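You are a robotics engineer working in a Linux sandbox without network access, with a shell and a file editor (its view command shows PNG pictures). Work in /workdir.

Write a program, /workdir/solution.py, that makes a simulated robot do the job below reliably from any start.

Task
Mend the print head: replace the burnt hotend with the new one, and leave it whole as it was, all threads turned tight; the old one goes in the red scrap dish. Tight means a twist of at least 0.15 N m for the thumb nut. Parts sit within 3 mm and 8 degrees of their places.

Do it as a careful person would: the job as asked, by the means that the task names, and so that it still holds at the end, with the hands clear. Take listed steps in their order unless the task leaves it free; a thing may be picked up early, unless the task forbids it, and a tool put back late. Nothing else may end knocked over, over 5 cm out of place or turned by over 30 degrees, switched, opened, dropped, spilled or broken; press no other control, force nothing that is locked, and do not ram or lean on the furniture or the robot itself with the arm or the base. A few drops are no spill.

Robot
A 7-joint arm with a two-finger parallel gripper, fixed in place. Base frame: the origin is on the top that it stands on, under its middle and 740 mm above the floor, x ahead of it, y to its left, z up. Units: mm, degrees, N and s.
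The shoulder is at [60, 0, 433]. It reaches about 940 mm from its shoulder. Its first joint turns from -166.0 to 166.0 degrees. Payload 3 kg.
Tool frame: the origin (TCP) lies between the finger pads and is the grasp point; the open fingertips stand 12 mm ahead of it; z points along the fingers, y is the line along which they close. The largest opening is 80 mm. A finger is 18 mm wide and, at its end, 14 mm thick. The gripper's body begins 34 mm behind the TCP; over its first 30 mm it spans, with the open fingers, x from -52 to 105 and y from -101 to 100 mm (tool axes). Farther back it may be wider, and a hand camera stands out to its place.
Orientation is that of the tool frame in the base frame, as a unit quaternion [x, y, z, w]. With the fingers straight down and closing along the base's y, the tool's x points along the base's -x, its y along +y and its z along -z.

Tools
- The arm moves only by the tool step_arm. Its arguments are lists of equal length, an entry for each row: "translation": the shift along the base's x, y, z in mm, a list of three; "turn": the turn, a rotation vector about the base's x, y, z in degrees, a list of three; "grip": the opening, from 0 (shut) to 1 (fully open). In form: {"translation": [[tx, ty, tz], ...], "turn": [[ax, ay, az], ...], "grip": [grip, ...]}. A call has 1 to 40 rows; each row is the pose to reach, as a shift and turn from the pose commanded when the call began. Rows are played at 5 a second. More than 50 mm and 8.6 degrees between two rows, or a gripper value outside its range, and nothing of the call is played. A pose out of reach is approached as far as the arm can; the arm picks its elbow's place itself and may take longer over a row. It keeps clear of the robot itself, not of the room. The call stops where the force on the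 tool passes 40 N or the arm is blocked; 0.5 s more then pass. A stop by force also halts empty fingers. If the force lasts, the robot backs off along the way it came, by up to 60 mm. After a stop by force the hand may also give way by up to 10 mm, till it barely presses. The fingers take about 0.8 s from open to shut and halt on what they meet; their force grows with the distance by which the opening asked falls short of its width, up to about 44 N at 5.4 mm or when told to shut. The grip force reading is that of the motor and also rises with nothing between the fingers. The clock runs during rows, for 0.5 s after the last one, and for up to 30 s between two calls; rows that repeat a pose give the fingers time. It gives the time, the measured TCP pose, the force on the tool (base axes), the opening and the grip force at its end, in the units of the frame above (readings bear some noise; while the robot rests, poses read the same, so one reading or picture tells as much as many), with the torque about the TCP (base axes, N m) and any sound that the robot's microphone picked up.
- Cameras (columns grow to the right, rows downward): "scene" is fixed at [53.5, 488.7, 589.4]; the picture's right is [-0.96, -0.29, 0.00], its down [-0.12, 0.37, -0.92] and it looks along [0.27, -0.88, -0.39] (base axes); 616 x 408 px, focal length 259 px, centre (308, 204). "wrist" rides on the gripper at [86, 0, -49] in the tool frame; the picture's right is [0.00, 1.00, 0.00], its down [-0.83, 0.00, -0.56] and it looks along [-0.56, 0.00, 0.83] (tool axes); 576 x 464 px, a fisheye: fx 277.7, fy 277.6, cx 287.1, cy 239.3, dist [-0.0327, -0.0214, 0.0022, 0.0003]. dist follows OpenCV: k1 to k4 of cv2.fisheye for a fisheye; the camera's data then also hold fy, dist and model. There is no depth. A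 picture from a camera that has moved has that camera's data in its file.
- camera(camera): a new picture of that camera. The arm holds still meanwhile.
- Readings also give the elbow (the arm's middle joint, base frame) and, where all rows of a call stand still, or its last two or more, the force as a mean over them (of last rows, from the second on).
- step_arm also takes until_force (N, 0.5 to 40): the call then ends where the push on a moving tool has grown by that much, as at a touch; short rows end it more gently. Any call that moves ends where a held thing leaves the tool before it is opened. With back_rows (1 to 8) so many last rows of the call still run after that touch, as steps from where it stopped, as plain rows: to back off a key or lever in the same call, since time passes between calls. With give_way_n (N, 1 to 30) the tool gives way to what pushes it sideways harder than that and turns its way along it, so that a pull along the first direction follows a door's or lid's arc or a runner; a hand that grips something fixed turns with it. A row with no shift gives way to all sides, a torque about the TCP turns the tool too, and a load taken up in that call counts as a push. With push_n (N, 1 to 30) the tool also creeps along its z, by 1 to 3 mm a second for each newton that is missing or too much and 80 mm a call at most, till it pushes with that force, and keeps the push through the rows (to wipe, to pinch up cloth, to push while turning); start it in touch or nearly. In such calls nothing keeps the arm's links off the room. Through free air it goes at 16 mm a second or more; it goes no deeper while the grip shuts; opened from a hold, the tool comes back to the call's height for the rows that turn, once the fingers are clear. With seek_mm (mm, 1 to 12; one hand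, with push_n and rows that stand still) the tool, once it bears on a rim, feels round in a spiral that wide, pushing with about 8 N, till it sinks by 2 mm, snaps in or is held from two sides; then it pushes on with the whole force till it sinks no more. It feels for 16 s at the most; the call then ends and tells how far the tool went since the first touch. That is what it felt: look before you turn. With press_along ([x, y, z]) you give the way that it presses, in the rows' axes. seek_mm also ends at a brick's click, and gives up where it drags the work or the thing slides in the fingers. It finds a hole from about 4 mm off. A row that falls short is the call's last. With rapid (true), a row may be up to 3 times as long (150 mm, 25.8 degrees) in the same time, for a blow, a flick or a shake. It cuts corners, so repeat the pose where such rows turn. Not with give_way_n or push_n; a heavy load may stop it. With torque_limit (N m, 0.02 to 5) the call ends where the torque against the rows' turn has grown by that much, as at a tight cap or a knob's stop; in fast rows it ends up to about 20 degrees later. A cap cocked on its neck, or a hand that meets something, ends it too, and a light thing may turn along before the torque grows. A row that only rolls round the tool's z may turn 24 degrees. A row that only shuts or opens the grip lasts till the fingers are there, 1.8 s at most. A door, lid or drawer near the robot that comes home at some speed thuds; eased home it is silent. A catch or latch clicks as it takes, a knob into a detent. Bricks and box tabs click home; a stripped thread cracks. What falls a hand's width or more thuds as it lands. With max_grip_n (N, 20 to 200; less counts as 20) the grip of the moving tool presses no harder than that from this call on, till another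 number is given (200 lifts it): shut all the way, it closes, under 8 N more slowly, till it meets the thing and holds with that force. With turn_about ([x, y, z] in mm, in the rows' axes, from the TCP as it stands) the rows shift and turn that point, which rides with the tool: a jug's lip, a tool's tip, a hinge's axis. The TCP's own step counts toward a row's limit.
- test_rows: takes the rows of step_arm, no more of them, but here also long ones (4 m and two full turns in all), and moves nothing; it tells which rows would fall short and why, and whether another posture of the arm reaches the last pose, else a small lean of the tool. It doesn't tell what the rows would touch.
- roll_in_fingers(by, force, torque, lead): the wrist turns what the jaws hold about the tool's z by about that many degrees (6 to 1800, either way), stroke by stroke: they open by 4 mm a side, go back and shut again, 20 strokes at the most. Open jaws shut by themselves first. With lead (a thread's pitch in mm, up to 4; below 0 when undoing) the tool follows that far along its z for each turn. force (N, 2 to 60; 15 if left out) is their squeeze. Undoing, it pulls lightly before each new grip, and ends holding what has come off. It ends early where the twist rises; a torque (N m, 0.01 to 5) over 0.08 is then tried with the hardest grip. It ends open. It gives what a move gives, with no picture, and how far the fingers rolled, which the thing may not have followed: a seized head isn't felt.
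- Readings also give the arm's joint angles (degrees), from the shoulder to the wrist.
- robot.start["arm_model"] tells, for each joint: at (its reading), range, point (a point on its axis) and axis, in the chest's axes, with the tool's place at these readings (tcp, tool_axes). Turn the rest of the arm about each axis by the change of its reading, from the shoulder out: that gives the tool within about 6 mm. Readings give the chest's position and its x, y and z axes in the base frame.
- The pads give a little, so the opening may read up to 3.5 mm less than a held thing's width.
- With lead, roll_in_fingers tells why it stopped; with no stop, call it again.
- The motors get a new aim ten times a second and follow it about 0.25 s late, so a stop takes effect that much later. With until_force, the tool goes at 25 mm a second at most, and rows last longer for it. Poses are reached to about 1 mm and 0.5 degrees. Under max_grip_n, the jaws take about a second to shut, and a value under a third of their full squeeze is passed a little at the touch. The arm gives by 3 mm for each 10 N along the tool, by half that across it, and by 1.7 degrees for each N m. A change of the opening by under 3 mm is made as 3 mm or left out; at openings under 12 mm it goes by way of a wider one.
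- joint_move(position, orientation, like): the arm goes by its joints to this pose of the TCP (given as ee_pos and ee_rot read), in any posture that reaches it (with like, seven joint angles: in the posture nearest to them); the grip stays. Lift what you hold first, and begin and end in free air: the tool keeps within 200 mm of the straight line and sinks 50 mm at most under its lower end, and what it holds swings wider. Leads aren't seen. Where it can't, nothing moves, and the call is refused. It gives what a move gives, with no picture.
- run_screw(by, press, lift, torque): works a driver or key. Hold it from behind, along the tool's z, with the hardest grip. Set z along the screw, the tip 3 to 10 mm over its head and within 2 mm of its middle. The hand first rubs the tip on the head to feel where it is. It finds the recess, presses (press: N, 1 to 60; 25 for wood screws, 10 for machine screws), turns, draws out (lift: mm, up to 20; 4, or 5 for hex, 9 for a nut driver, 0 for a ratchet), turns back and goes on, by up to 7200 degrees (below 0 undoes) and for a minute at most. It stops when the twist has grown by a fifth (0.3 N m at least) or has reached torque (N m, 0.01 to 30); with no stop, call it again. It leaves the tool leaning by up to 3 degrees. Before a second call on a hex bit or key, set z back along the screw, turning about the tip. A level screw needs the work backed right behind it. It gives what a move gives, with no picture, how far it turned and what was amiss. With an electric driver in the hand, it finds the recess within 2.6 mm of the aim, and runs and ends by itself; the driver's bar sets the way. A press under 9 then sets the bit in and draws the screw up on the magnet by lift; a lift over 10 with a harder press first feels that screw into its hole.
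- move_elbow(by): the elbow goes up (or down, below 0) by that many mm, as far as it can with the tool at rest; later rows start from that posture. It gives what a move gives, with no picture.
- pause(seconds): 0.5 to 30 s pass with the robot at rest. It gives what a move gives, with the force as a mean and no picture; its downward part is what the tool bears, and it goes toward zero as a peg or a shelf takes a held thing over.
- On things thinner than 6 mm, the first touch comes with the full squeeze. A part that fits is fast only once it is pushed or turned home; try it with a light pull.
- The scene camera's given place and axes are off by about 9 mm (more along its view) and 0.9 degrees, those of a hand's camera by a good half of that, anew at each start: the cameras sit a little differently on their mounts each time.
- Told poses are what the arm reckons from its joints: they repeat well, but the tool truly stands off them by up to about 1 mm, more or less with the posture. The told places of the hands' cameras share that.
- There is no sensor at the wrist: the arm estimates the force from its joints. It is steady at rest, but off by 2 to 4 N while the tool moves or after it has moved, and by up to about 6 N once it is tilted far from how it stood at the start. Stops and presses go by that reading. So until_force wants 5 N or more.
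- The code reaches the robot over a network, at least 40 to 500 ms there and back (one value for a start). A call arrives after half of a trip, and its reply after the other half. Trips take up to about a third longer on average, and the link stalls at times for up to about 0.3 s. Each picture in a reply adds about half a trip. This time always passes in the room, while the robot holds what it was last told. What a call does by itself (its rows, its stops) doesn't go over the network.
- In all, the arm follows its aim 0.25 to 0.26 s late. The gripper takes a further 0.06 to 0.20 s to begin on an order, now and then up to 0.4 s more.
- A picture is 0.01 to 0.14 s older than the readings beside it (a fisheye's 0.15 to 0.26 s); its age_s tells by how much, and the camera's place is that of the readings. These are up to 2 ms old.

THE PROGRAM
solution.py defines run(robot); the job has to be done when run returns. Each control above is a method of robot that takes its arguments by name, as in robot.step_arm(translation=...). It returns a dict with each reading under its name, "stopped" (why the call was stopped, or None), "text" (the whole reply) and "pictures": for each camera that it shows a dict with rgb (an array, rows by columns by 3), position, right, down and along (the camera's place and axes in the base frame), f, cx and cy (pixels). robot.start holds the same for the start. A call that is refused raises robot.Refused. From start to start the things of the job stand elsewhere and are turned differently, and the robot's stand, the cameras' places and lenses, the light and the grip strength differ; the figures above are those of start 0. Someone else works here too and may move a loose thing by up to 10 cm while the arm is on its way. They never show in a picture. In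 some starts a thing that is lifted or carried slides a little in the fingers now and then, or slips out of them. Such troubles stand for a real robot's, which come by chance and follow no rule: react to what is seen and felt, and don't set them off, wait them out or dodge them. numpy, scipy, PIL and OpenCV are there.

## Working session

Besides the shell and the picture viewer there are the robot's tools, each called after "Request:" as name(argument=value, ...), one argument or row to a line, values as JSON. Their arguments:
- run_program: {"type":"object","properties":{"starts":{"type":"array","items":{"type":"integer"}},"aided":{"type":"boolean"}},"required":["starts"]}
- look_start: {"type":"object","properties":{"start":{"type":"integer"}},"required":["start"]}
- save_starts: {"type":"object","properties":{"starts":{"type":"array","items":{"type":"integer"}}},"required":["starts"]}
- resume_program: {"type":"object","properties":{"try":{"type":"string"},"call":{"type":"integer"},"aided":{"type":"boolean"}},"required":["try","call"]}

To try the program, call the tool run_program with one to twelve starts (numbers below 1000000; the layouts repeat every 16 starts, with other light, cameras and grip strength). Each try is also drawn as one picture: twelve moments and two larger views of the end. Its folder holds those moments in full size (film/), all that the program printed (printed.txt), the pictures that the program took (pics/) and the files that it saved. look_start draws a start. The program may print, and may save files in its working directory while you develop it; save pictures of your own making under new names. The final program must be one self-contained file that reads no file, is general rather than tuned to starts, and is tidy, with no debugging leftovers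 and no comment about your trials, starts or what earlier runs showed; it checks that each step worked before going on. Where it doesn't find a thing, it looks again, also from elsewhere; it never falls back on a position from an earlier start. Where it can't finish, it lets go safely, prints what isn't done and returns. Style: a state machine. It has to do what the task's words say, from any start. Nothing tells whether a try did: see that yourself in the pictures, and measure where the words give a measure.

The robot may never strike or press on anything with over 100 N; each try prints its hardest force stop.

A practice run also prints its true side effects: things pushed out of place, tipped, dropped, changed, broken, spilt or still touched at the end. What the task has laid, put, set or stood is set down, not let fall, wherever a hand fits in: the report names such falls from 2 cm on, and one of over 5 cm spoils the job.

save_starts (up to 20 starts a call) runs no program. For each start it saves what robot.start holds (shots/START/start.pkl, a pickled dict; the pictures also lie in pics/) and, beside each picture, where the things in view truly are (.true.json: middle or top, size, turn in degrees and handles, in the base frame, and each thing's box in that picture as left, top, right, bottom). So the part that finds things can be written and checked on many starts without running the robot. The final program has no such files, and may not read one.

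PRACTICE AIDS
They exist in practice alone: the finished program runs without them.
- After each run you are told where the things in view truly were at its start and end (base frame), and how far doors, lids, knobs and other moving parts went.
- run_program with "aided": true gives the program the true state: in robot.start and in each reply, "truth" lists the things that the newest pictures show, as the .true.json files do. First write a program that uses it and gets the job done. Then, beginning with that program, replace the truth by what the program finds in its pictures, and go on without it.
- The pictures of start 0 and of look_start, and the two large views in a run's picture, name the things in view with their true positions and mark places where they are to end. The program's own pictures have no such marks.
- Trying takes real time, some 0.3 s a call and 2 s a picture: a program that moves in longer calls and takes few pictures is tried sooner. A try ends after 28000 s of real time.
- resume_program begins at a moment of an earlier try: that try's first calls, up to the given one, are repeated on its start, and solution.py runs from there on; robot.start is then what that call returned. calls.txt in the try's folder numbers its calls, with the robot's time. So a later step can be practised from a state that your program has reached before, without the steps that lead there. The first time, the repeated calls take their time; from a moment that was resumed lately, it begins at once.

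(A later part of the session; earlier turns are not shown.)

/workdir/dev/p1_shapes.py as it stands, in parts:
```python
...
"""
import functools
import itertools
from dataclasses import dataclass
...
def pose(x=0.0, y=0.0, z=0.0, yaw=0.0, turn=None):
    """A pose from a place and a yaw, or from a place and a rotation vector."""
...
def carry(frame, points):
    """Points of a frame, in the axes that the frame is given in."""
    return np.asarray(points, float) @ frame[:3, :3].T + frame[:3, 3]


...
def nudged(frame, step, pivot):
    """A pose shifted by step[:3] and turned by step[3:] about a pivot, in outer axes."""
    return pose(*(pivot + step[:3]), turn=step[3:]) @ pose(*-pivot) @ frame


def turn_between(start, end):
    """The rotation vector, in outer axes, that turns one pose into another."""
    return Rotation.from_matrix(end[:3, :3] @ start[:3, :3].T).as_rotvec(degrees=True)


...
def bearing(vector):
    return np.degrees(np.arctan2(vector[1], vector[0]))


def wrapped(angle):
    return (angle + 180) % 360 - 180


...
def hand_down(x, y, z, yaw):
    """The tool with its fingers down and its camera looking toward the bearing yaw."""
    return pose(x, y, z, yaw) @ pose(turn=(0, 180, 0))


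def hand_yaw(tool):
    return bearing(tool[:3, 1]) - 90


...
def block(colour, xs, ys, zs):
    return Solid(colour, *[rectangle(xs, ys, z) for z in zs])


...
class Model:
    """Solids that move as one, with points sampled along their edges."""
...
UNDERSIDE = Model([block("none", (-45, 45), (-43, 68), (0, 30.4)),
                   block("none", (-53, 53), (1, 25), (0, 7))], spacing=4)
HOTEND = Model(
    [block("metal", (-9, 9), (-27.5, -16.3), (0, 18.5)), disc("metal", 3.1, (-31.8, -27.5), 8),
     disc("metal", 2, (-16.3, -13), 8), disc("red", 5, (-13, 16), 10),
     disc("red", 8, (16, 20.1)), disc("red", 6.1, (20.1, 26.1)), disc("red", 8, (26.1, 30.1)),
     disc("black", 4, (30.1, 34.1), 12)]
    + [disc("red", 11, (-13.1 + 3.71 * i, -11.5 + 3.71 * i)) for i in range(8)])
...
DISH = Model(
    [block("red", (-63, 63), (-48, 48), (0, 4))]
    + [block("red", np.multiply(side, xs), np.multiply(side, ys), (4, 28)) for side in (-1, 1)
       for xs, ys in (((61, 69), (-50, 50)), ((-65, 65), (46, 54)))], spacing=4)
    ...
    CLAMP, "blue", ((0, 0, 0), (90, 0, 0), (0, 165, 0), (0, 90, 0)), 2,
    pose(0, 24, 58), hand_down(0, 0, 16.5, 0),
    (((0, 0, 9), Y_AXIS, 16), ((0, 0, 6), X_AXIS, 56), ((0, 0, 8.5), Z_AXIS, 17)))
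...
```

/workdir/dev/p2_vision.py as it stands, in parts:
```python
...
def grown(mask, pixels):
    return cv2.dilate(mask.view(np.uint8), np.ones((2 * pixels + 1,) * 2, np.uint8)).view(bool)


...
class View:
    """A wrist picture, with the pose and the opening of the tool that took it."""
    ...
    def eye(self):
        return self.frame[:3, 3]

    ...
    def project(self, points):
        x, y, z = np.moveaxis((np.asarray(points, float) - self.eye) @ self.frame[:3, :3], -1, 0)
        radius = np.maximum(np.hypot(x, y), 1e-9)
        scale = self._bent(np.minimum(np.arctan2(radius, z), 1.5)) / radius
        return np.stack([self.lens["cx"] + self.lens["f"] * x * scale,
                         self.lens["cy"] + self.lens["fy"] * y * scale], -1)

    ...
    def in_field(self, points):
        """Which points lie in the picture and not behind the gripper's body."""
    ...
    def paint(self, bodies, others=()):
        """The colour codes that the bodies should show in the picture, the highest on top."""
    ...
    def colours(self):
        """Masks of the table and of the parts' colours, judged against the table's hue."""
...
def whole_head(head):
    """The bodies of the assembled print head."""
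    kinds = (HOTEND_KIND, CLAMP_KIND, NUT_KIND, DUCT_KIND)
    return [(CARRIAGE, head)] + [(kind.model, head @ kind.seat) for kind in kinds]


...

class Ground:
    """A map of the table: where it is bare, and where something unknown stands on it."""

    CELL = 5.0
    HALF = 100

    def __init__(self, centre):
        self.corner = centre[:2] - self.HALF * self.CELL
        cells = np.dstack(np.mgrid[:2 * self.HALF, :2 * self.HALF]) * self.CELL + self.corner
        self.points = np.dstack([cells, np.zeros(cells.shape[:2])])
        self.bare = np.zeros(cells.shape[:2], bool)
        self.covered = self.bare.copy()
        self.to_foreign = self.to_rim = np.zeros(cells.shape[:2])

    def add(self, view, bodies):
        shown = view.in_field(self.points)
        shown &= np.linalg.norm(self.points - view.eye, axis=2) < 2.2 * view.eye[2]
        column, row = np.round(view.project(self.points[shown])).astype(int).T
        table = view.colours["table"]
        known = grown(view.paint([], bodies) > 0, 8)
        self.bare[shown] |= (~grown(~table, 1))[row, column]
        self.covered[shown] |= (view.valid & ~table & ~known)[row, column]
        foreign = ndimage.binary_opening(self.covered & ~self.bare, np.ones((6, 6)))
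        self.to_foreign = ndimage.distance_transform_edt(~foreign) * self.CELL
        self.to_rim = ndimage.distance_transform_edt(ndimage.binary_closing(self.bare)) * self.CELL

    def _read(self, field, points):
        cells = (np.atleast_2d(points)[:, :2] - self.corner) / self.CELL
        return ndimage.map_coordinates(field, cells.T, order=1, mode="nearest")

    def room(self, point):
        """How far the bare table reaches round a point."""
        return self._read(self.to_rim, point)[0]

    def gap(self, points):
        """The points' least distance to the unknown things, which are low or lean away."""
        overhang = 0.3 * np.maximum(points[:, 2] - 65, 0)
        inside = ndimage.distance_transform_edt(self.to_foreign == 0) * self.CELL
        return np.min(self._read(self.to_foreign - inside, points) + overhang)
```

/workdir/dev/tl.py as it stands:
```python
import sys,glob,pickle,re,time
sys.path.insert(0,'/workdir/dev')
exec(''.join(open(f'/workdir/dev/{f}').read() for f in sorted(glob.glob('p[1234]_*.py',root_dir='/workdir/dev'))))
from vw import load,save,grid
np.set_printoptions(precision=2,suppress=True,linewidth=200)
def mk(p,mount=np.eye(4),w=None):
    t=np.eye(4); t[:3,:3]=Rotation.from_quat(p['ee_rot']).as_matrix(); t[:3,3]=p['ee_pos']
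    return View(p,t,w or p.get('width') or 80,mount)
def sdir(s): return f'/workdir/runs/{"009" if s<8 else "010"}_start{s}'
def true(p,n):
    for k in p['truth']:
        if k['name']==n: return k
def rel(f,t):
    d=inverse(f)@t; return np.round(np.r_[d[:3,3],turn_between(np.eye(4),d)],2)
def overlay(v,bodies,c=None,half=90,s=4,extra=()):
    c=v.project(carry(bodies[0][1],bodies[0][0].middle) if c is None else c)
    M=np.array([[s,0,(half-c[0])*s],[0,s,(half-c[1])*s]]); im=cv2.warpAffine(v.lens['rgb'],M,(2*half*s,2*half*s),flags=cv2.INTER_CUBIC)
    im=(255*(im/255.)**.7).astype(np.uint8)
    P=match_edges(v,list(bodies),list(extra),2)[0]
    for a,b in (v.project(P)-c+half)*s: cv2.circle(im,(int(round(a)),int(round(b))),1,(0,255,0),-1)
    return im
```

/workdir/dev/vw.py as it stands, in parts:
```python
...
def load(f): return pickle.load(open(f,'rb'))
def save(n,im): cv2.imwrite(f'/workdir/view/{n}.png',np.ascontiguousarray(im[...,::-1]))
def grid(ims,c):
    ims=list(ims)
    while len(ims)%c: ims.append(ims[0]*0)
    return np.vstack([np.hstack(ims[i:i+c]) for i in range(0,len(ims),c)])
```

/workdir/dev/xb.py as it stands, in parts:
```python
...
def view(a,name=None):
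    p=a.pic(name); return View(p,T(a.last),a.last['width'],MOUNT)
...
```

View /workdir/view/a.png

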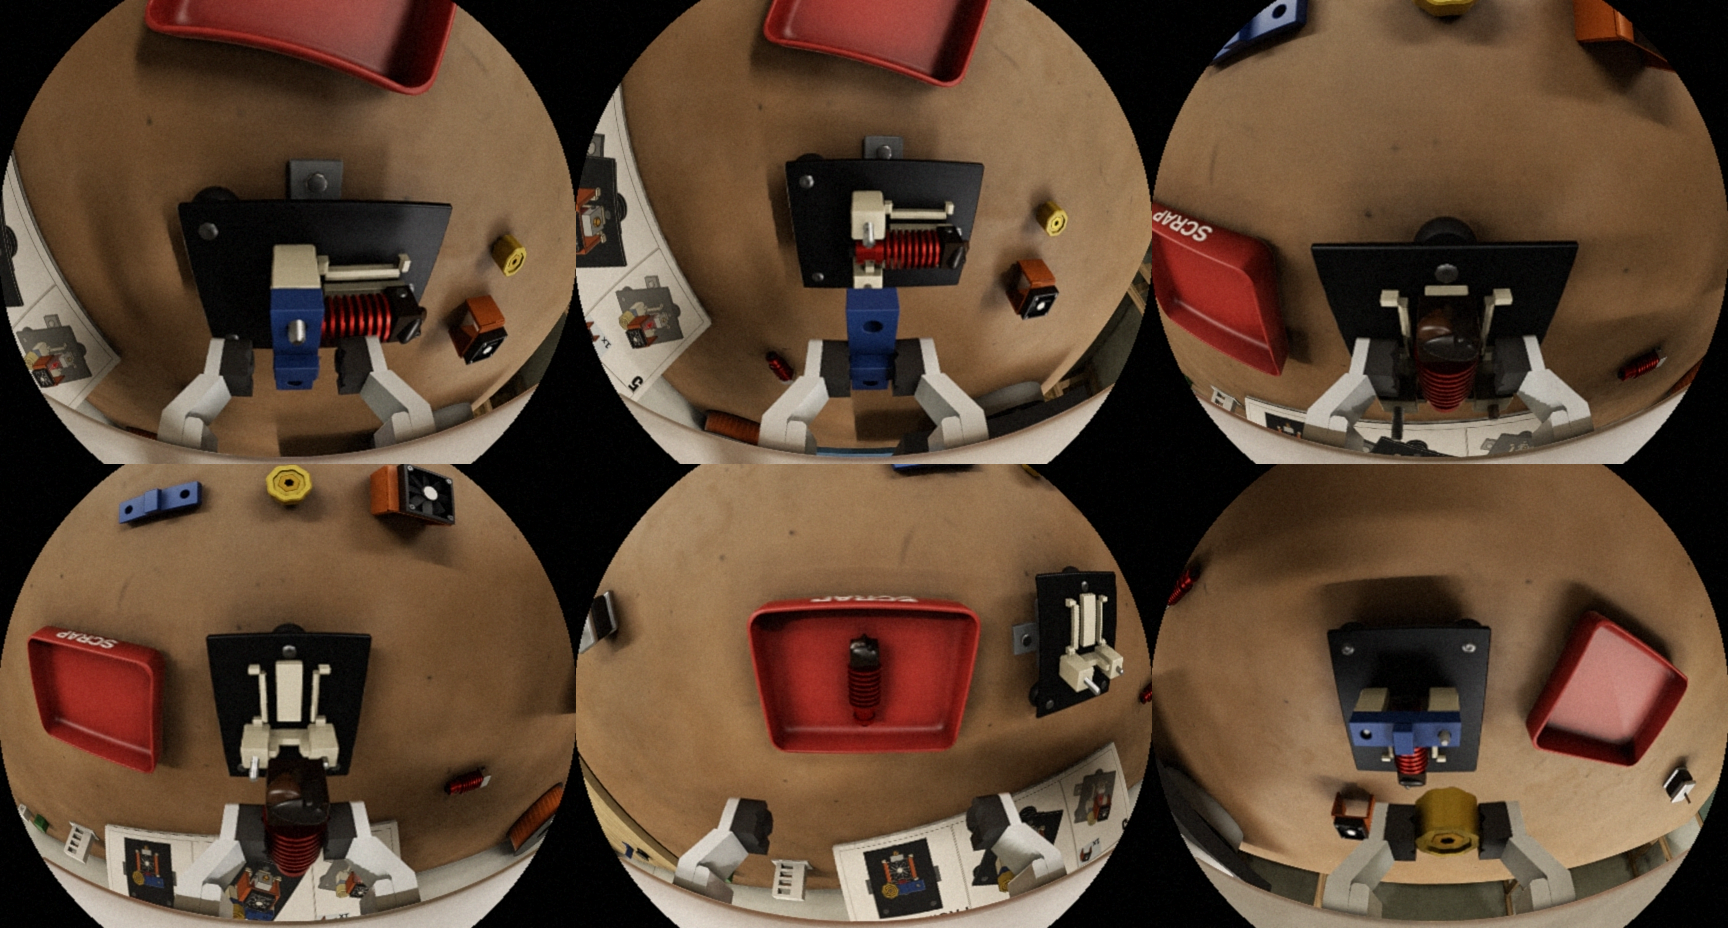

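```bash
cd /workdir/dev; cat > p3_arm.py <<'E'


# ---------------------------------------------------------------- the arm

class Trouble(Exception):
    """A step has not worked."""


class Arm:
    """The robot's controls in terms of tool poses."""

    SPAN = 80.0                 # the largest opening
    REACH = 707.0               # from the shoulder to the wrist, with a little to spare
    HAND, WRIST = 207.0, 88.0   # the wrist lies this far behind the TCP, and this far aside

    def __init__(self, robot):
        self.robot = robot
        model = robot.start["arm_model"]
        self.shoulder = np.add(robot.start["chest position"], model["point"][1])
        self.roll_middle = np.mean(model["range"][-1])
        self.roll_play = np.ptp(model["range"][-1]) / 2
        self.mount = np.eye(4)
        self.held_width = None
        self._read(robot.start)
        self.aim = self.tool
        self.grip = min(1.0, self.width / self.SPAN)

    def _read(self, reply):
        turn = Rotation.from_quat(reply["ee_rot"]).as_rotvec(degrees=True)
        self.tool = pose(*reply["ee_pos"], turn=turn)
        self.width = reply["width"]
        self.force = np.array(reply["ft_force"])
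        self.joints = reply["joint angles"]
        self.stopped = reply["stopped"] or ""
        LOG.call(self, reply)  # dev
        if self.held_width and self.width < self.held_width - 12:
            self.held_width, self.aim = None, self.tool
            raise Trouble("it has slipped out of the fingers")

    def look(self):
        picture = self.robot.camera(camera="wrist")["pictures"]["wrist"]
        LOG.picture(self, picture)  # dev
        return View(picture, self.tool, self.width, self.mount)

    # -------- what the arm can do

    def bearing_of(self, tool):
        return bearing(tool[:3, 3] - self.shoulder)

    def roll_for(self, tool):
        """How far the last joint has to stand from its middle in a pose."""
        return wrapped(self.bearing_of(tool) - tilt_and_yaw(tool)[1] - self.roll_middle)

    def strain(self, tool):
        """How awkward a pose is: 0 at best, about 1 at the last joint's end, inf out of reach."""
        back = tool[:3, 3] - self.HAND * tool[:3, 2] - self.shoulder
        along = back @ tool[:3, 2]
        aside = np.linalg.norm(back - along * tool[:3, 2]) - self.WRIST
        roll = abs(self.roll_for(tool))
        if np.hypot(along, aside) > self.REACH or aside < 130 or roll > self.roll_play - 12:
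            return np.inf
        return (roll / self.roll_play) ** 2

    def path(self, start, goal, step=40.0):
        """Poses on a straight line, turning the way that keeps the last joint in its range."""
        (tilt, yaw), (goal_tilt, goal_yaw) = tilt_and_yaw(start), tilt_and_yaw(goal)
        shift = goal[:3, 3] - start[:3, 3]
        swing = (wrapped(self.bearing_of(goal) - self.bearing_of(start))
                 - self.roll_for(goal) + self.roll_for(start))
        turn = swing + wrapped(goal_yaw - yaw - swing)
        count = int(max(np.linalg.norm(shift) / step,
                        (abs(turn) + 1.5 * np.linalg.norm(goal_tilt - tilt)) / 8)) + 1
        return [pose(*(start[:3, 3] + part * shift), turn=tilt + part * (goal_tilt - tilt))
                @ hand_down(0, 0, 0, yaw + part * turn) for part in np.arange(1, count + 1) / count]

    # -------- moving

    def play(self, poses, **options):
        """Go through the poses; tells whether the last was reached without a stop."""
        for first in range(0, len(poses), 20):
            rows, start = poses[first:first + 20], self.aim
            self.aim = rows[-1]
            self._read(self.robot.step_arm(
                translation=[(row[:3, 3] - start[:3, 3]).tolist() for row in rows],
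                turn=[turn_between(start, row).tolist() for row in rows],
                grip=[self.grip] * len(rows), **options))
            if self.stopped:
                self.aim = self.tool
                return False
        return True

    def move(self, goal, step=40.0, **options):
        """Go straight to a pose through free air and come to rest."""
        if not self.play(self.path(self.aim, goal, step) + [goal], **options):
            raise Trouble(f"the arm was held up ({self.stopped})")

    def touches(self, goal, force, step):
        """Feel straight toward a pose; tells whether a push of that force ended the move."""
        return not self.play(self.path(self.aim, goal, step) + [goal], until_force=force)

    def settle(self, goal):
        """Go to a nearby pose, and make up for what friction in the joints leaves over."""
        self.move(goal, step=5, until_force=12)
        for _ in range(5):
            shift, turn = goal[:3, 3] - self.tool[:3, 3], turn_between(self.tool, goal)
            if (np.abs(shift) < (0.2, 0.2, 0.5)).all() and (np.abs(turn) < 0.3).all():
                break
            step = np.concatenate([0.6 * shift, 0.5 * turn])
            self.move(nudged(self.aim, step, self.aim[:3, 3]), until_force=12)

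    def raise_elbow(self):
        """Take the same posture as ever, so that the told poses err in the same way."""
        if abs(self.joints[2]) > 4:
            self._read(self.robot.move_elbow(by=100))
            self.aim = self.tool

    # -------- the fingers

    def open(self, width=SPAN):
        self.held_width = None
        self.grip = min(1.0, width / self.SPAN)
        self.play([self.aim] * 2)

    def shut(self, width):
        """Grip a thing of about that width."""
        self.grip = 0.0
        self.play([self.aim] * 5, max_grip_n=200)
        if not width - 4 < self.width < width + 2.5:
            raise Trouble(f"the fingers have shut to {self.width} mm instead of {width} mm")
        self.held_width = self.width

    def roll(self, by, lead, torque):
        """Turn a nut stroke by stroke; gives the reason why the turning ended."""
        self.held_width = None
        reply = self.robot.roll_in_fingers(by=by, force=50, lead=lead, torque=torque)
        self._read(reply)
        self.aim, self.grip = self.tool, min(1.0, self.width / self.SPAN)
        return self.stopped
E
python - <<'E'
import re
s=open('p1_shapes.py').read()
s=s.replace('''def hand_yaw(tool):
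    return bearing(tool[:3, 1]) - 90
''','''def tilt_and_yaw(tool):
    """A tool's orientation as a level rotation vector applied to a hand_down with a yaw."""
    axis = np.cross((0, 0, -1), tool[:3, 2])
    tilt = axis / max(np.linalg.norm(axis), 1e-9) * np.degrees(np.arccos(min(1, -tool[2, 2])))
    return tilt, bearing((pose(turn=-tilt) @ tool)[:3, 1]) - 90
''')
s=s.replace('import functools\n','import collections\nimport enum\nimport functools\n')
s=s.replace('hand_down(0, 0, 16.5, 0)','hand_down(0, 0, 17, 0)')
open('p1_shapes.py','w').write(s)
s=open('p2_vision.py').read()
s=s.replace('''        self.to_foreign = ndimage.distance_transform_edt(~foreign) * self.CELL
''','''        self.to_foreign = self.CELL * (ndimage.distance_transform_edt(~foreign)
                                       - ndimage.distance_transform_edt(foreign))
''').replace('''        inside = ndimage.distance_transform_edt(self.to_foreign == 0) * self.CELL
        return np.min(self._read(self.to_foreign - inside, points) + overhang)''','''        return np.min(self._read(self.to_foreign, points) + overhang)''')
open('p2_vision.py','w').write(s)
E
cat > g.py <<'E'
from tl import *
cal=load('cal.pkl'); ims=[]
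for s in range(16):
    if s==7: continue
    H,M=cal[s]; P={n:load(f'{sdir(s)}/v_{n}.pkl') for n in('s2','c0','c1','c2','c3')}
    V={n:mk(P[n],M) for n in P}; B=whole_head(H)+[(UNDERSIDE,H)]
    t=true(P['s2'],'red scrap dish'); B.append((DISH,pose(*t['centre'][:2],0,t['yaw'])))
    t=true(P['s2'],'new hotend') or true(P['c2'],'new hotend'); B.append((HOTEND,pose(*t['centre'][:2],0,t['yaw'])))
    G=Ground(H[:3,3]); t0=time.time()
    for v in V.values(): G.add(v,B)
    im=np.zeros((200,200,3),np.uint8); im[G.bare]=(150,110,70); im[G.to_foreign<=0]=(255,255,255); im[(G.covered&~G.bare)&(G.to_foreign>0)]=(0,0,255)
    im=cv2.resize(im,None,fx=2,fy=2,interpolation=cv2.INTER_NEAREST)
    t=true(P['s2'],'leaflet'); L=pose(*t['centre'][:2],0,t['yaw']); B2=B+[(Model([block('none',(-210,210),(-96,96),(0,1))],50),L)]
    for m,f in B2:
        q=((carry(f,m.corners)[:,:2]-G.corner)/5*2)[:,::-1].astype(np.int32); cv2.polylines(im,[cv2.convexHull(q)],True,(0,255,0))
    ims.append(im)
print(time.time()-t0)
save('a',grid(ims,4))
E
python g.py
```

```text
0.4366576671600342
```

View /workdir/view/a.png

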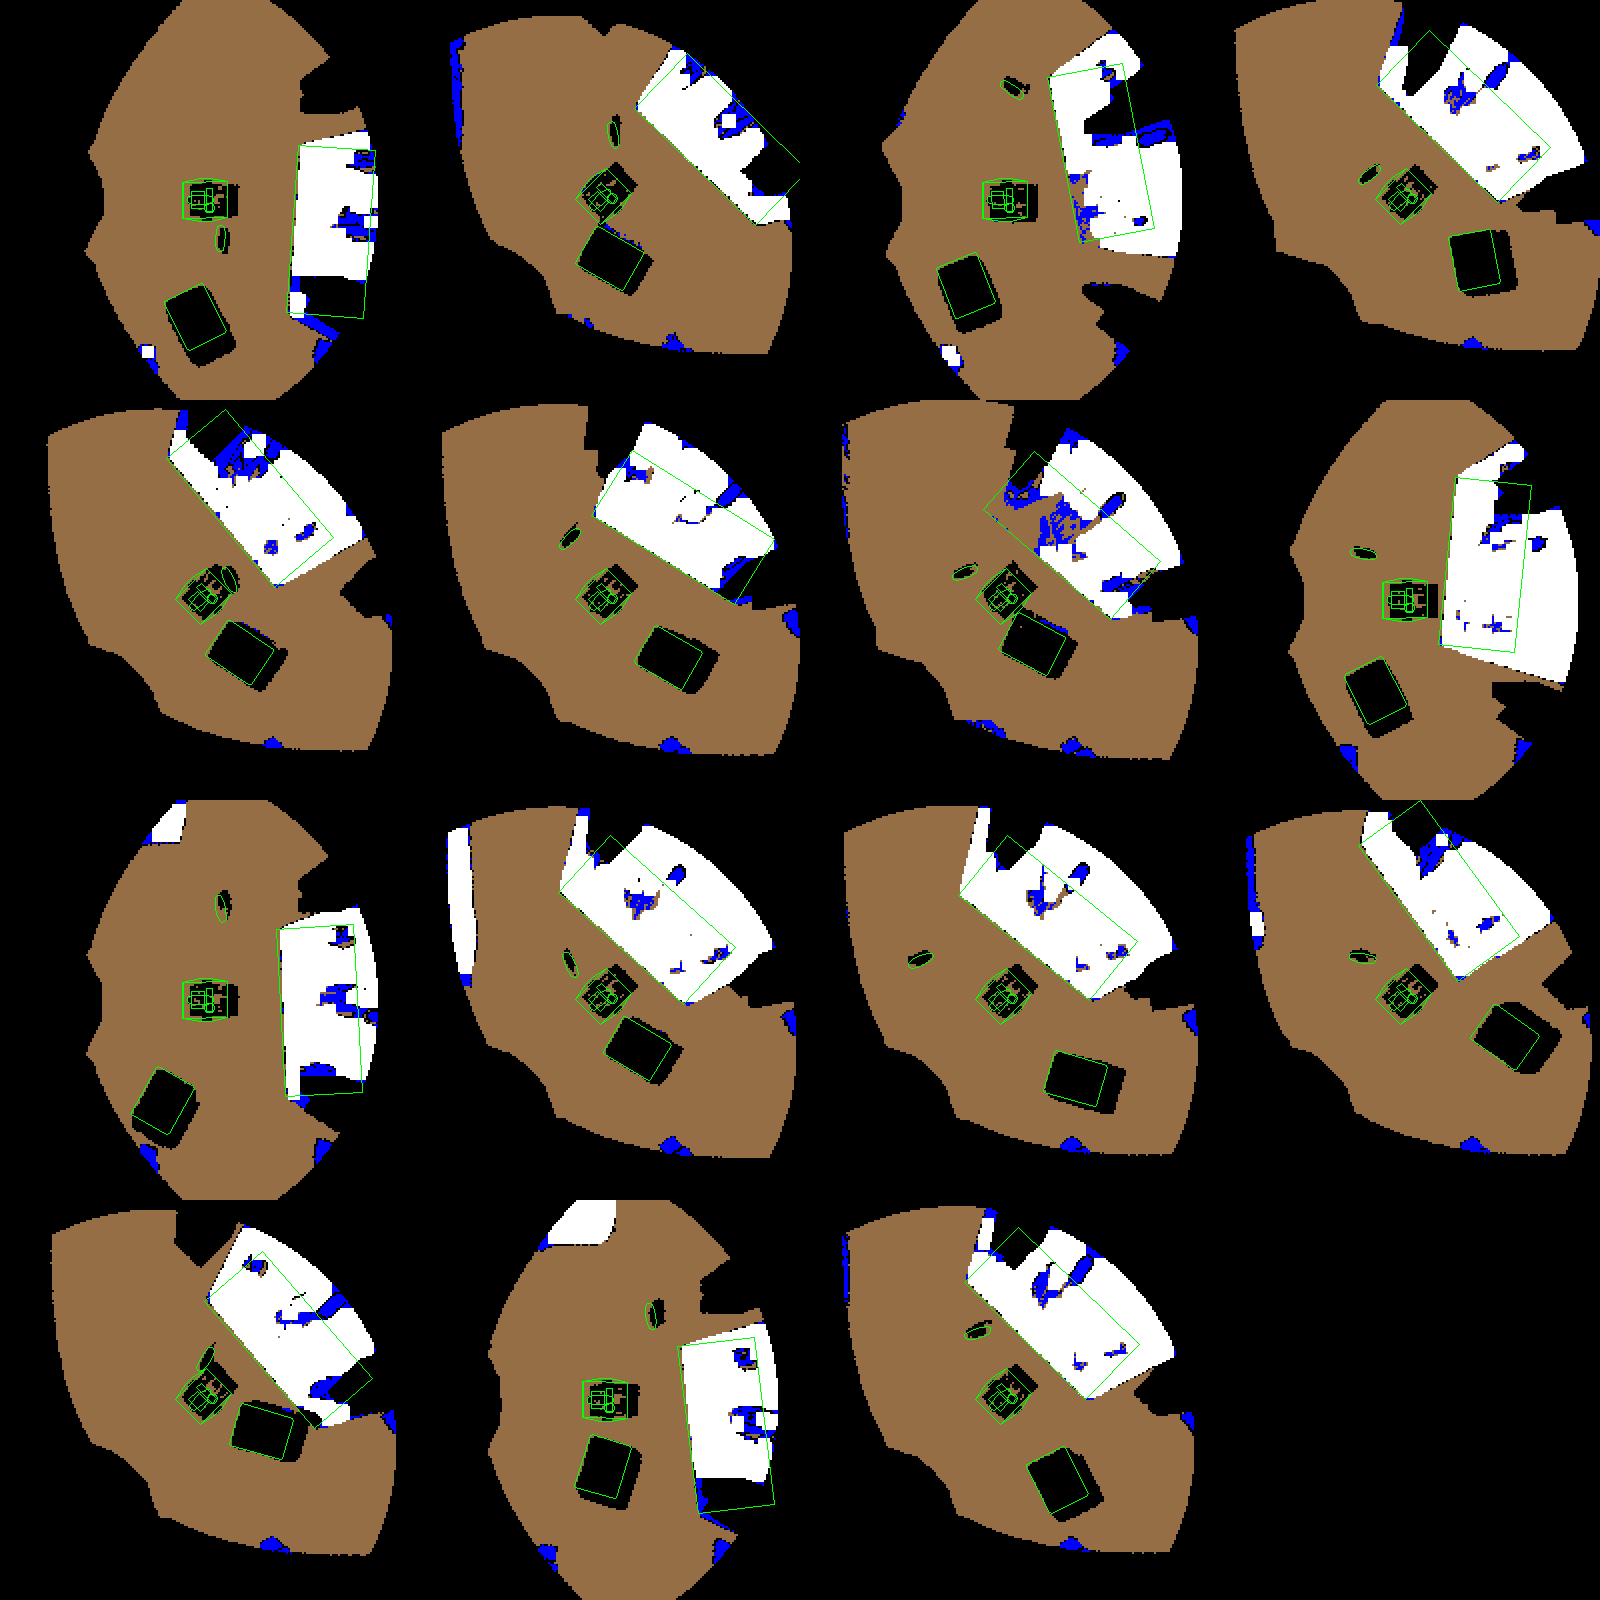

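```bash
cd /workdir/dev; python - <<'E'
s=open('p2_vision.py').read()
i=s.index('class Ground:')
s=s[:i]+'''class Ground:
    """A map of the table: where it is bare, and where something unknown stands on it."""

    CELL = 5.0
    HALF = 110

    def __init__(self, centre):
        self.corner = centre[:2] - self.HALF * self.CELL
        cells = np.dstack(np.mgrid[:2 * self.HALF, :2 * self.HALF]) * self.CELL + self.corner
        self.points = np.dstack([cells, np.zeros(cells.shape[:2])])
        self.votes = np.zeros(cells.shape[:2], int)
        self.to_foreign = self.to_rim = np.zeros(cells.shape[:2])

    def add(self, view, bodies):
        shown = view.in_field(self.points)
        shown &= np.linalg.norm(self.points - view.eye, axis=2) < 2.2 * view.eye[2]
        column, row = np.round(view.project(self.points[shown])).astype(int).T
        table = view.colours["table"]
        known = grown((view.paint([], bodies) > 0) | view.colours["red"], 8)
        self.votes[shown] += (~grown(~table, 1))[row, column]
        self.votes[shown] -= 2 * (view.valid & ~table & ~known)[row, column]
        foreign = ndimage.binary_opening(self.votes < 0, np.ones((6, 6)))
        self.to_foreign = self._distance_to(self._distance_to(foreign) <= 60) + 60
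        self.to_rim = self._distance_to(~ndimage.binary_closing(self.votes > 0))

    def _distance_to(self, mask):
        """Each cell's distance to a mask, negative inside it."""
        if not mask.any():
            return np.full(mask.shape, self.HALF * self.CELL)
        return self.CELL * (ndimage.distance_transform_edt(~mask)
                            - ndimage.distance_transform_edt(mask))

    def _read(self, field, points):
        cells = (np.atleast_2d(points)[:, :2] - self.corner) / self.CELL
        return ndimage.map_coordinates(field, cells.T, order=1, mode="nearest")

    def room(self, point):
        """How far the bare table reaches round a point."""
        return self._read(self.to_rim, point)[0]

    def gap(self, points):
        """The points' least distance to the unknown things, which are low or lean away."""
        overhang = 0.3 * np.maximum(points[:, 2] - 65, 0)
        return np.min(self._read(self.to_foreign, points) + overhang)
'''
open('p2_vision.py','w').write(s)
s=open('g.py').read()
s=s.replace("G.add(v,B)","G.add(v,B[:-2])").replace("np.zeros((200,200,3)","np.zeros((220,220,3)").replace("im[G.bare]","im[G.votes>0]").replace("(G.covered&~G.bare)","(G.votes<0)")
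s=s.replace("save('a',grid(ims,4))","save('a',cv2.resize(grid(ims,4),None,fx=.75,fy=.75,interpolation=cv2.INTER_AREA))")
open('g.py','w').write(s)
E
python g.py
```

```text
0.46876978874206543
```

View /workdir/view/a.png

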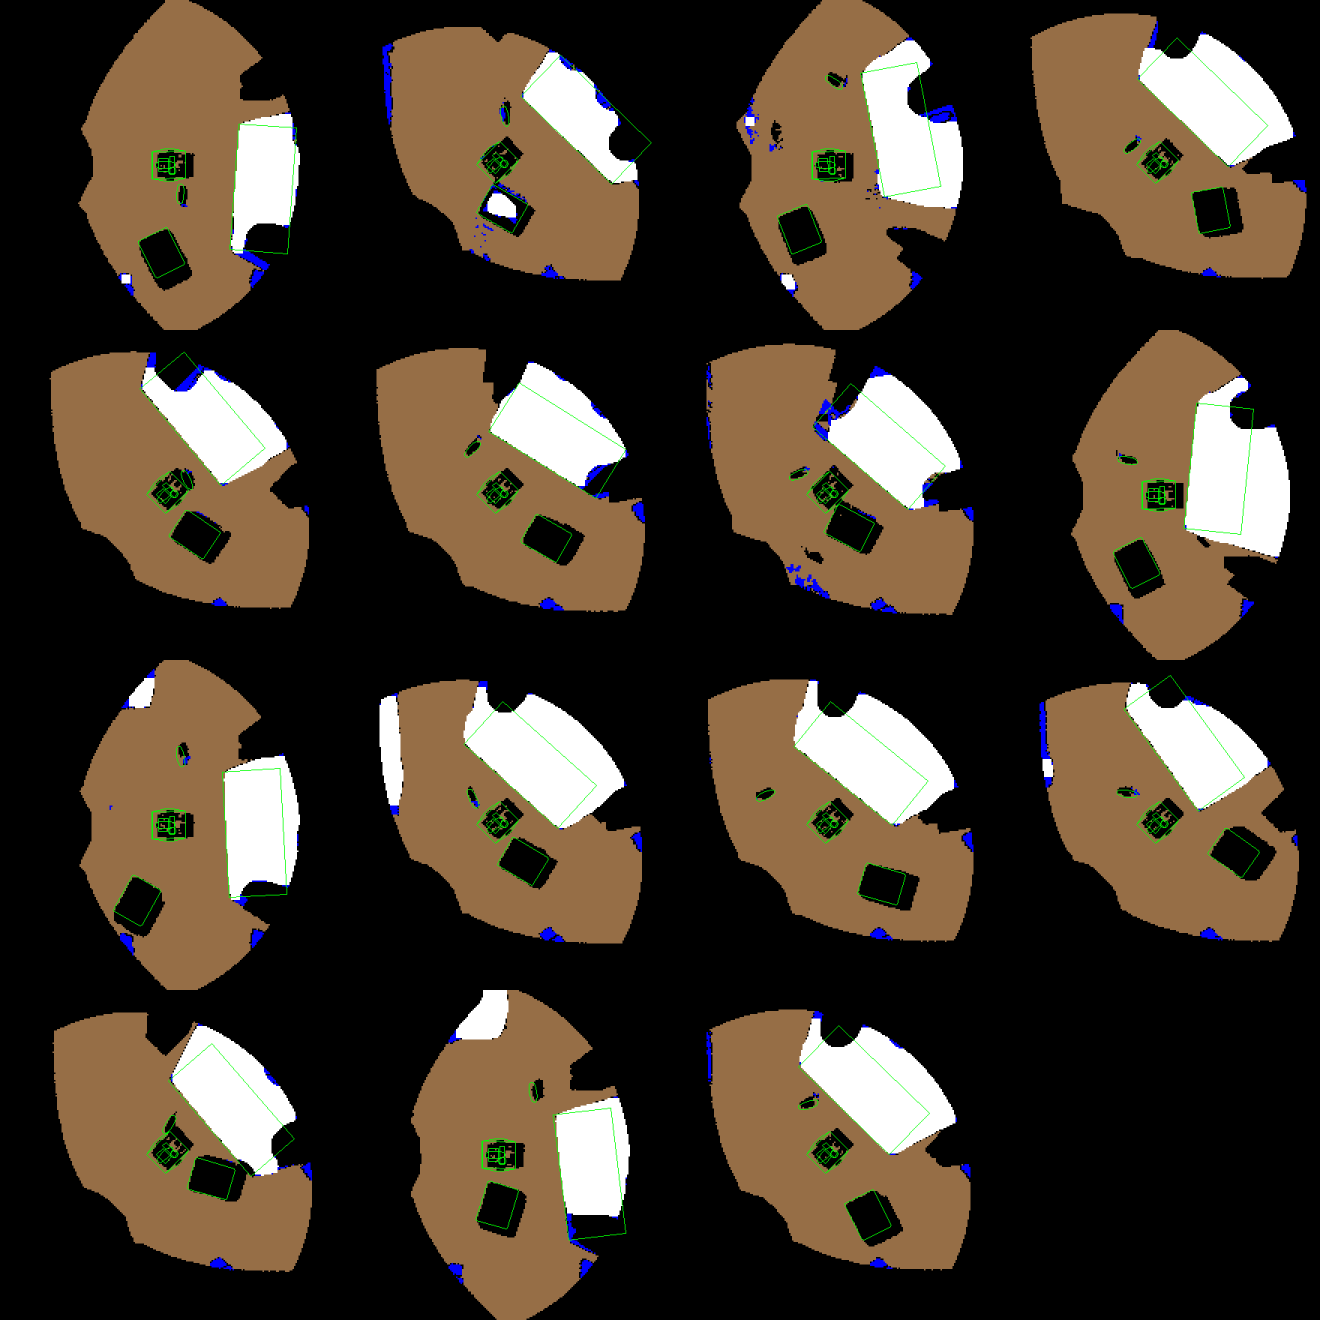

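```bash
cd /workdir; cat dev/e9.py; for r in 016 017; do echo == $r; cut -c1-210 runs/${r}_start14/printed.txt | head -32; done; echo; cut -c1-200 runs/014_start14/printed.txt | head -14
```

```text
def run(robot):
    a=Arm(robot); a.quiet=1; a.g=0
    def say(tag,r): 
        a.last=r; print(tag,rel(T(r))[:3],round(hand_yaw(T(r))),'J7',r['joint angles'][6],'F',r['ft_force'],'M',r['moment'],'w',r['width'],r['stopped'],*tr(a,'nut'),[l for l in r['text'].split('\n') if 'sound' in l or 'click' in l or 'rolled' in l])
    r=robot.pause(seconds=.5); a.sync(r); say('start',r)
    a.go(a.p-[0,0,1.5],hold=2); say('press',a.last)
    a.go(a.p-[0,0,.3],R=down(-30),hold=1); say('turn',a.last)
    z=a.p.copy(); a.go(a.p+[0,0,3.5],step=1,hold=2); say('pull',a.last); a.go(z+[0,0,1.5],hold=1)
    a.go(g=.42,hold=2); say('open',a.last)
    for i in range(8):
        a.go([*carry(H,(20,24,0))[:2],max(90,a.p[2]-1)],down(160),hold=1)
        r=robot.roll_in_fingers(by=360,force=25,lead=.8,torque=.3); a.sync(r); a.g=r['width']/80; say('roll',r)
        if r['stopped']: print(r['text']); break
== 016
start [20.17 23.73 88.6 ] -20.1 F [1.0, 1.9, -0.3] M 0.04 w 37.5 None [-134.0] []
back [20.47 24.23 89.9 ] -137.3 F [0.5, 0.9, 0.8] M -0.01 w 37.5 None [-134.0] []
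roll [19.97 23.43 88.1 ] 42.6 F [0.2, 1.6, -0.4] M -0.03 w 37.5 None [-133.0] ['fingers rolled: 360.0']
back [19.87 24.13 90.1 ] -200.0 F [0.7, 1.8, -0.5] M 0.03 w 37.5 None [-133.0] []
roll [19.77 24.03 89.2 ] -38.3 F [0.7, 1.4, -0.4] M 0.01 w 37.0 the twist at the wrist rose to the torque asked for [-21.0] ['fingers rolled: 226.0']
grip [19.97 24.13 89.2 ] -230.1 F [0.0, 1.5, 0.7] M 0.09 w 23.2 None [-21.0] []
tw [19.87 24.23 89.2 ] -232.1 F [0.9, 1.0, -0.1] M 0.2 w 23.2 None [-21.0] []
tw [19.97 24.23 89.2 ] -235.0 F [0.5, 1.6, -0.9] M 0.29 w 23.2 None [-21.0] []
tw [19.97 24.13 89.2 ] -237.4 F [2.0, 3.1, -0.6] M 0.05 w 23.2 None [-21.0] []
tw [19.97 24.13 89.2 ] -239.7 F [2.4, 0.9, -0.5] M 0.08 w 23.0 None [-21.0] []
tw [19.97 24.23 89.1 ] -242.4 F [2.0, 2.1, 0.2] M 0.01 w 23.0 None [-21.0] []
tw [19.97 24.43 89.1 ] -244.9 F [0.5, 0.9, 0.7] M 0.16 w 22.7 None [-21.0] []
tw [19.97 24.33 89.1 ] -247.3 F [1.5, 1.7, 0.2] M 0.25 w 22.7 None [-22.0] []
tw [19.97 24.43 89.1 ] -249.6 F [0.8, 1.7, 0.4] M 0.24 w 22.7 None [-23.0] []
tw [19.97 24.53 89.1 ] -252.0 F [0.1, 0.9, 0.0] M 0.32 w 22.7 None [-25.0] []
tw [19.97 24.53 89.1 ] -254.5 F [2.3, 1.6, 0.9] M 0.22 w 22.7 None [-27.0] []
tw [19.97 24.73 89.4 ] -257.3 F [3.0, 2.1, 0.3] M 0.12 w 22.7 None [-29.0] []
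tw [20.07 24.63 89.5 ] -259.7 F [4.8, 3.2, -0.1] M 0.31 w 23.0 None [-31.0] []
tw [20.07 24.63 89.5 ] -261.9 F [4.4, 2.3, 0.5] M 0.29 w 23.0 None [-33.0] []
tw [20.07 24.63 89.6 ] -264.3 F [3.5, 2.6, -0.2] M 0.5 w 23.0 None [-35.0] []
tw [20.17 24.53 89.7 ] -267.0 F [4.6, 3.0, -1.0] M 0.3 w 23.0 None [-36.0] []
tw [20.17 24.63 89.8 ] -269.6 F [4.3, 2.3, -0.8] M 0.11 w 23.0 None [-36.0] []
== 017
start [20.27 24.53 94.4 ] -29.7 J7 57.6 F [0.3, 1.1, -1.5] M 0.0 w 33.9 None [-136.0] []
back [19.87 24.73 94.8 ] -137.1 J7 118.7 F [0.2, 0.8, -0.3] M -0.05 w 33.9 None [-136.0] []
roll [19.97 23.43 93.4 ] 42.9 J7 -39.8 F [0.6, 1.3, -0.5] M -0.17 w 37.5 None [-136.0] ['fingers rolled: 360.0']
back [20.37 24.63 92.4 ] -200.2 J7 -129.1 F [0.1, 0.5, -0.3] M -0.02 w 37.5 None [-136.0] []
roll [20.47 23.93 91.5 ] -20.3 J7 26.0 F [0.1, 3.4, -0.4] M -0.03 w 37.5 None [-134.0] ['fingers rolled: 360.0']
back [20.47 25.03 90.5 ] -137.2 J7 119.2 F [-0.5, 2.0, -0.2] M 0.06 w 37.5 None [-134.0] []
roll [20.17 23.53 89.3 ] 42.7 J7 -38.5 F [0.3, 1.5, -1.0] M -0.02 w 37.5 None [-133.0] ['fingers rolled: 360.0']
back [19.77 24.33 90.2 ] -199.7 J7 -125.5 F [0.4, 1.2, -0.1] M 0.04 w 37.5 None [-133.0] []
roll [19.77 24.03 89.7 ] -20.3 J7 27.9 F [1.8, 2.0, -1.0] M -0.03 w 37.2 None [-131.0] ['fingers rolled: 360.0']
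back [20.27 24.83 89.9 ] -136.6 J7 118.8 F [-0.3, 1.1, -0.9] M 0.03 w 37.2 None [-131.0] []
roll [19.97 23.63 89.3 ] 43.4 J7 -37.8 F [0.4, 0.9, 0.6] M 0.03 w 37.5 None [-130.0] ['fingers rolled: 360.0']
back [20.07 24.63 89.7 ] -199.9 J7 -124.0 F [-0.6, 2.7, 0.5] M -0.06 w 37.5 None [-130.0] []
roll [18.77 24.03 89.4 ] -226.8 J7 -108.3 F [1.2, 0.8, -1.2] M 0.02 w 36.4 None [-23.0] ['fingers rolled: 360.0']
back [20.57 24.23 90.2 ] -199.8 J7 -126.8 F [-0.6, 2.3, -1.2] M 0.02 w 36.4 None [-23.0] []
roll [20.87 23.63 89.8 ] -19.7 J7 27.4 F [-0.1, 1.3, 0.2] M 0.04 w 37.5 None [-24.0] ['fingers rolled: 360.0']
back [20.07 24.33 89.8 ] -200.0 J7 -106.4 F [0.4, 1.8, -0.4] M -0.03 w 37.5 None [-24.0] []
roll [20.07 24.03 89.5 ] -19.5 J7 36.6 F [0.3, 1.7, -2.3] M 0.06 w 37.5 None [-26.0] ['fingers rolled: 360.0']
roll 0.3 [20.27 24.13 89.3 ] 36.2 J7 0.2 F [0.4, 2.1, 0.2] M -0.01 w 37.5 None [-27.0] ['fingers rolled: 90.0']
roll 0.4 [20.07 24.13 89.6 ] 0.3 J7 29.4 F [1.5, 1.9, 0.3] M -0.06 w 37.5 None [-28.0] ['fingers rolled: 90.0']
roll 0.5 [19.87 24.03 89.1 ] -0.2 J7 30.3 F [0.4, 1.2, -1.3] M -0.08 w 37.5 None [-28.0] ['fingers rolled: 90.0']
roll 0.65 [20.47 23.83 89.2 ] 0.0 J7 30.3 F [0.8, 1.2, 0.5] M -0.07 w 37.5 None [-29.0] ['fingers rolled: 90.0']
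roll 0.8 [20.27 23.83 90.1 ] 0.1 J7 30.9 F [-0.4, 1.6, -0.6] M 0.01 w 37.5 None [-29.0] ['fingers rolled: 90.0']
roll 1.0 [20.57 23.73 89.2 ] 0.1 J7 30.6 F [-1.7, 1.6, -0.7] M 0.11 w 37.5 None [-29.0] ['fingers rolled: 90.0']

clamp table fit [-0.27 -0.3  -0.43  0.   -0.    0.19] 0.7722815779513682
w 15.4 tool [-0.03 -0.    0.07  0.23 -0.58 -0.15] [-0.3, 1.2, -1.1]
in hand [ 0.    0.56 -0.22 -0.01  0.06 -0.23] 0.7040559952221329
clamp (0, 0, 0) [-0.1   0.57 -0.52  0.14] [-0.6, 1.7, 0.1] stopped in row 20: [451.0, 268.0, 67.0] 0 [58.0, 76.0] []
clamp (0, 0.8, 0) [-0.1   0.9  -0.41  0.14] [-0.5, 1.0, 2.3]  [451.0, 268.0, 67.0] 0 [58.0, 75.0] []
clamp (0, -0.8, 0) [ 0.17  0.1  -0.51  0.14] [-2.2, 3.8, 0.6]  [451.0, 267.0, 67.0] 0 [58.0, 75.0] []
clamp (0.8, 0, 0) [ 0.57  0.14 14.79  0.14] [0.4, 1.1, 0.8] stopped in row 6:  [451.0, 268.0, 82.0] 1 [73.0, 91.0] []
clamp (-0.8, 0, 0) [-0.96  0.3  -0.52 -0.09] [-1.0, 1.5, 0.9] stopped in row 21: [450.0, 268.0, 67.0] 0 [58.0, 75.0] []
clamp (-1.5, 0, 0) [-1.03  0.1  -0.71  0.14] [1.1, 2.2, -0.6] stopped in row 21: [449.0, 267.0, 67.0] 0 [58.0, 75.0] []
clamp (0, 1.5, 0) [-0.06  1.27 -0.52  0.14] [1.1, 1.6, 0.7] stopped in row 21: [450.0, 269.0, 67.0] 0 [58.0, 75.0] []
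clamp (0, -1.5, 0) [ 0.34 -1.63 15.18  0.14] [0.3, 1.5, -0.1] stopped in row 7:  [451.0, 266.0, 83.0] 0 [74.0, 91.0] []
clamp (0, 0, 2) [-0.18 -0.3   6.09  1.86] [-0.6, 1.7, 1.7] stopped in row 16: [450.0, 267.0, 74.0] 0 [65.0, 82.0] []
clamp (0, 0, -2) [ 0.36  0.27 -0.52 -2.04] [0.3, 1.0, 1.8]  [451.0, 268.0, 67.0] 0 [58.0, 75.0] []
clamp (0, 0, 0) [ 0.04  0.27 -0.62  0.02] [-0.5, 1.2, 2.5]  [451.0, 267.0, 67.0] 0 [58.0, 75.0] []
```

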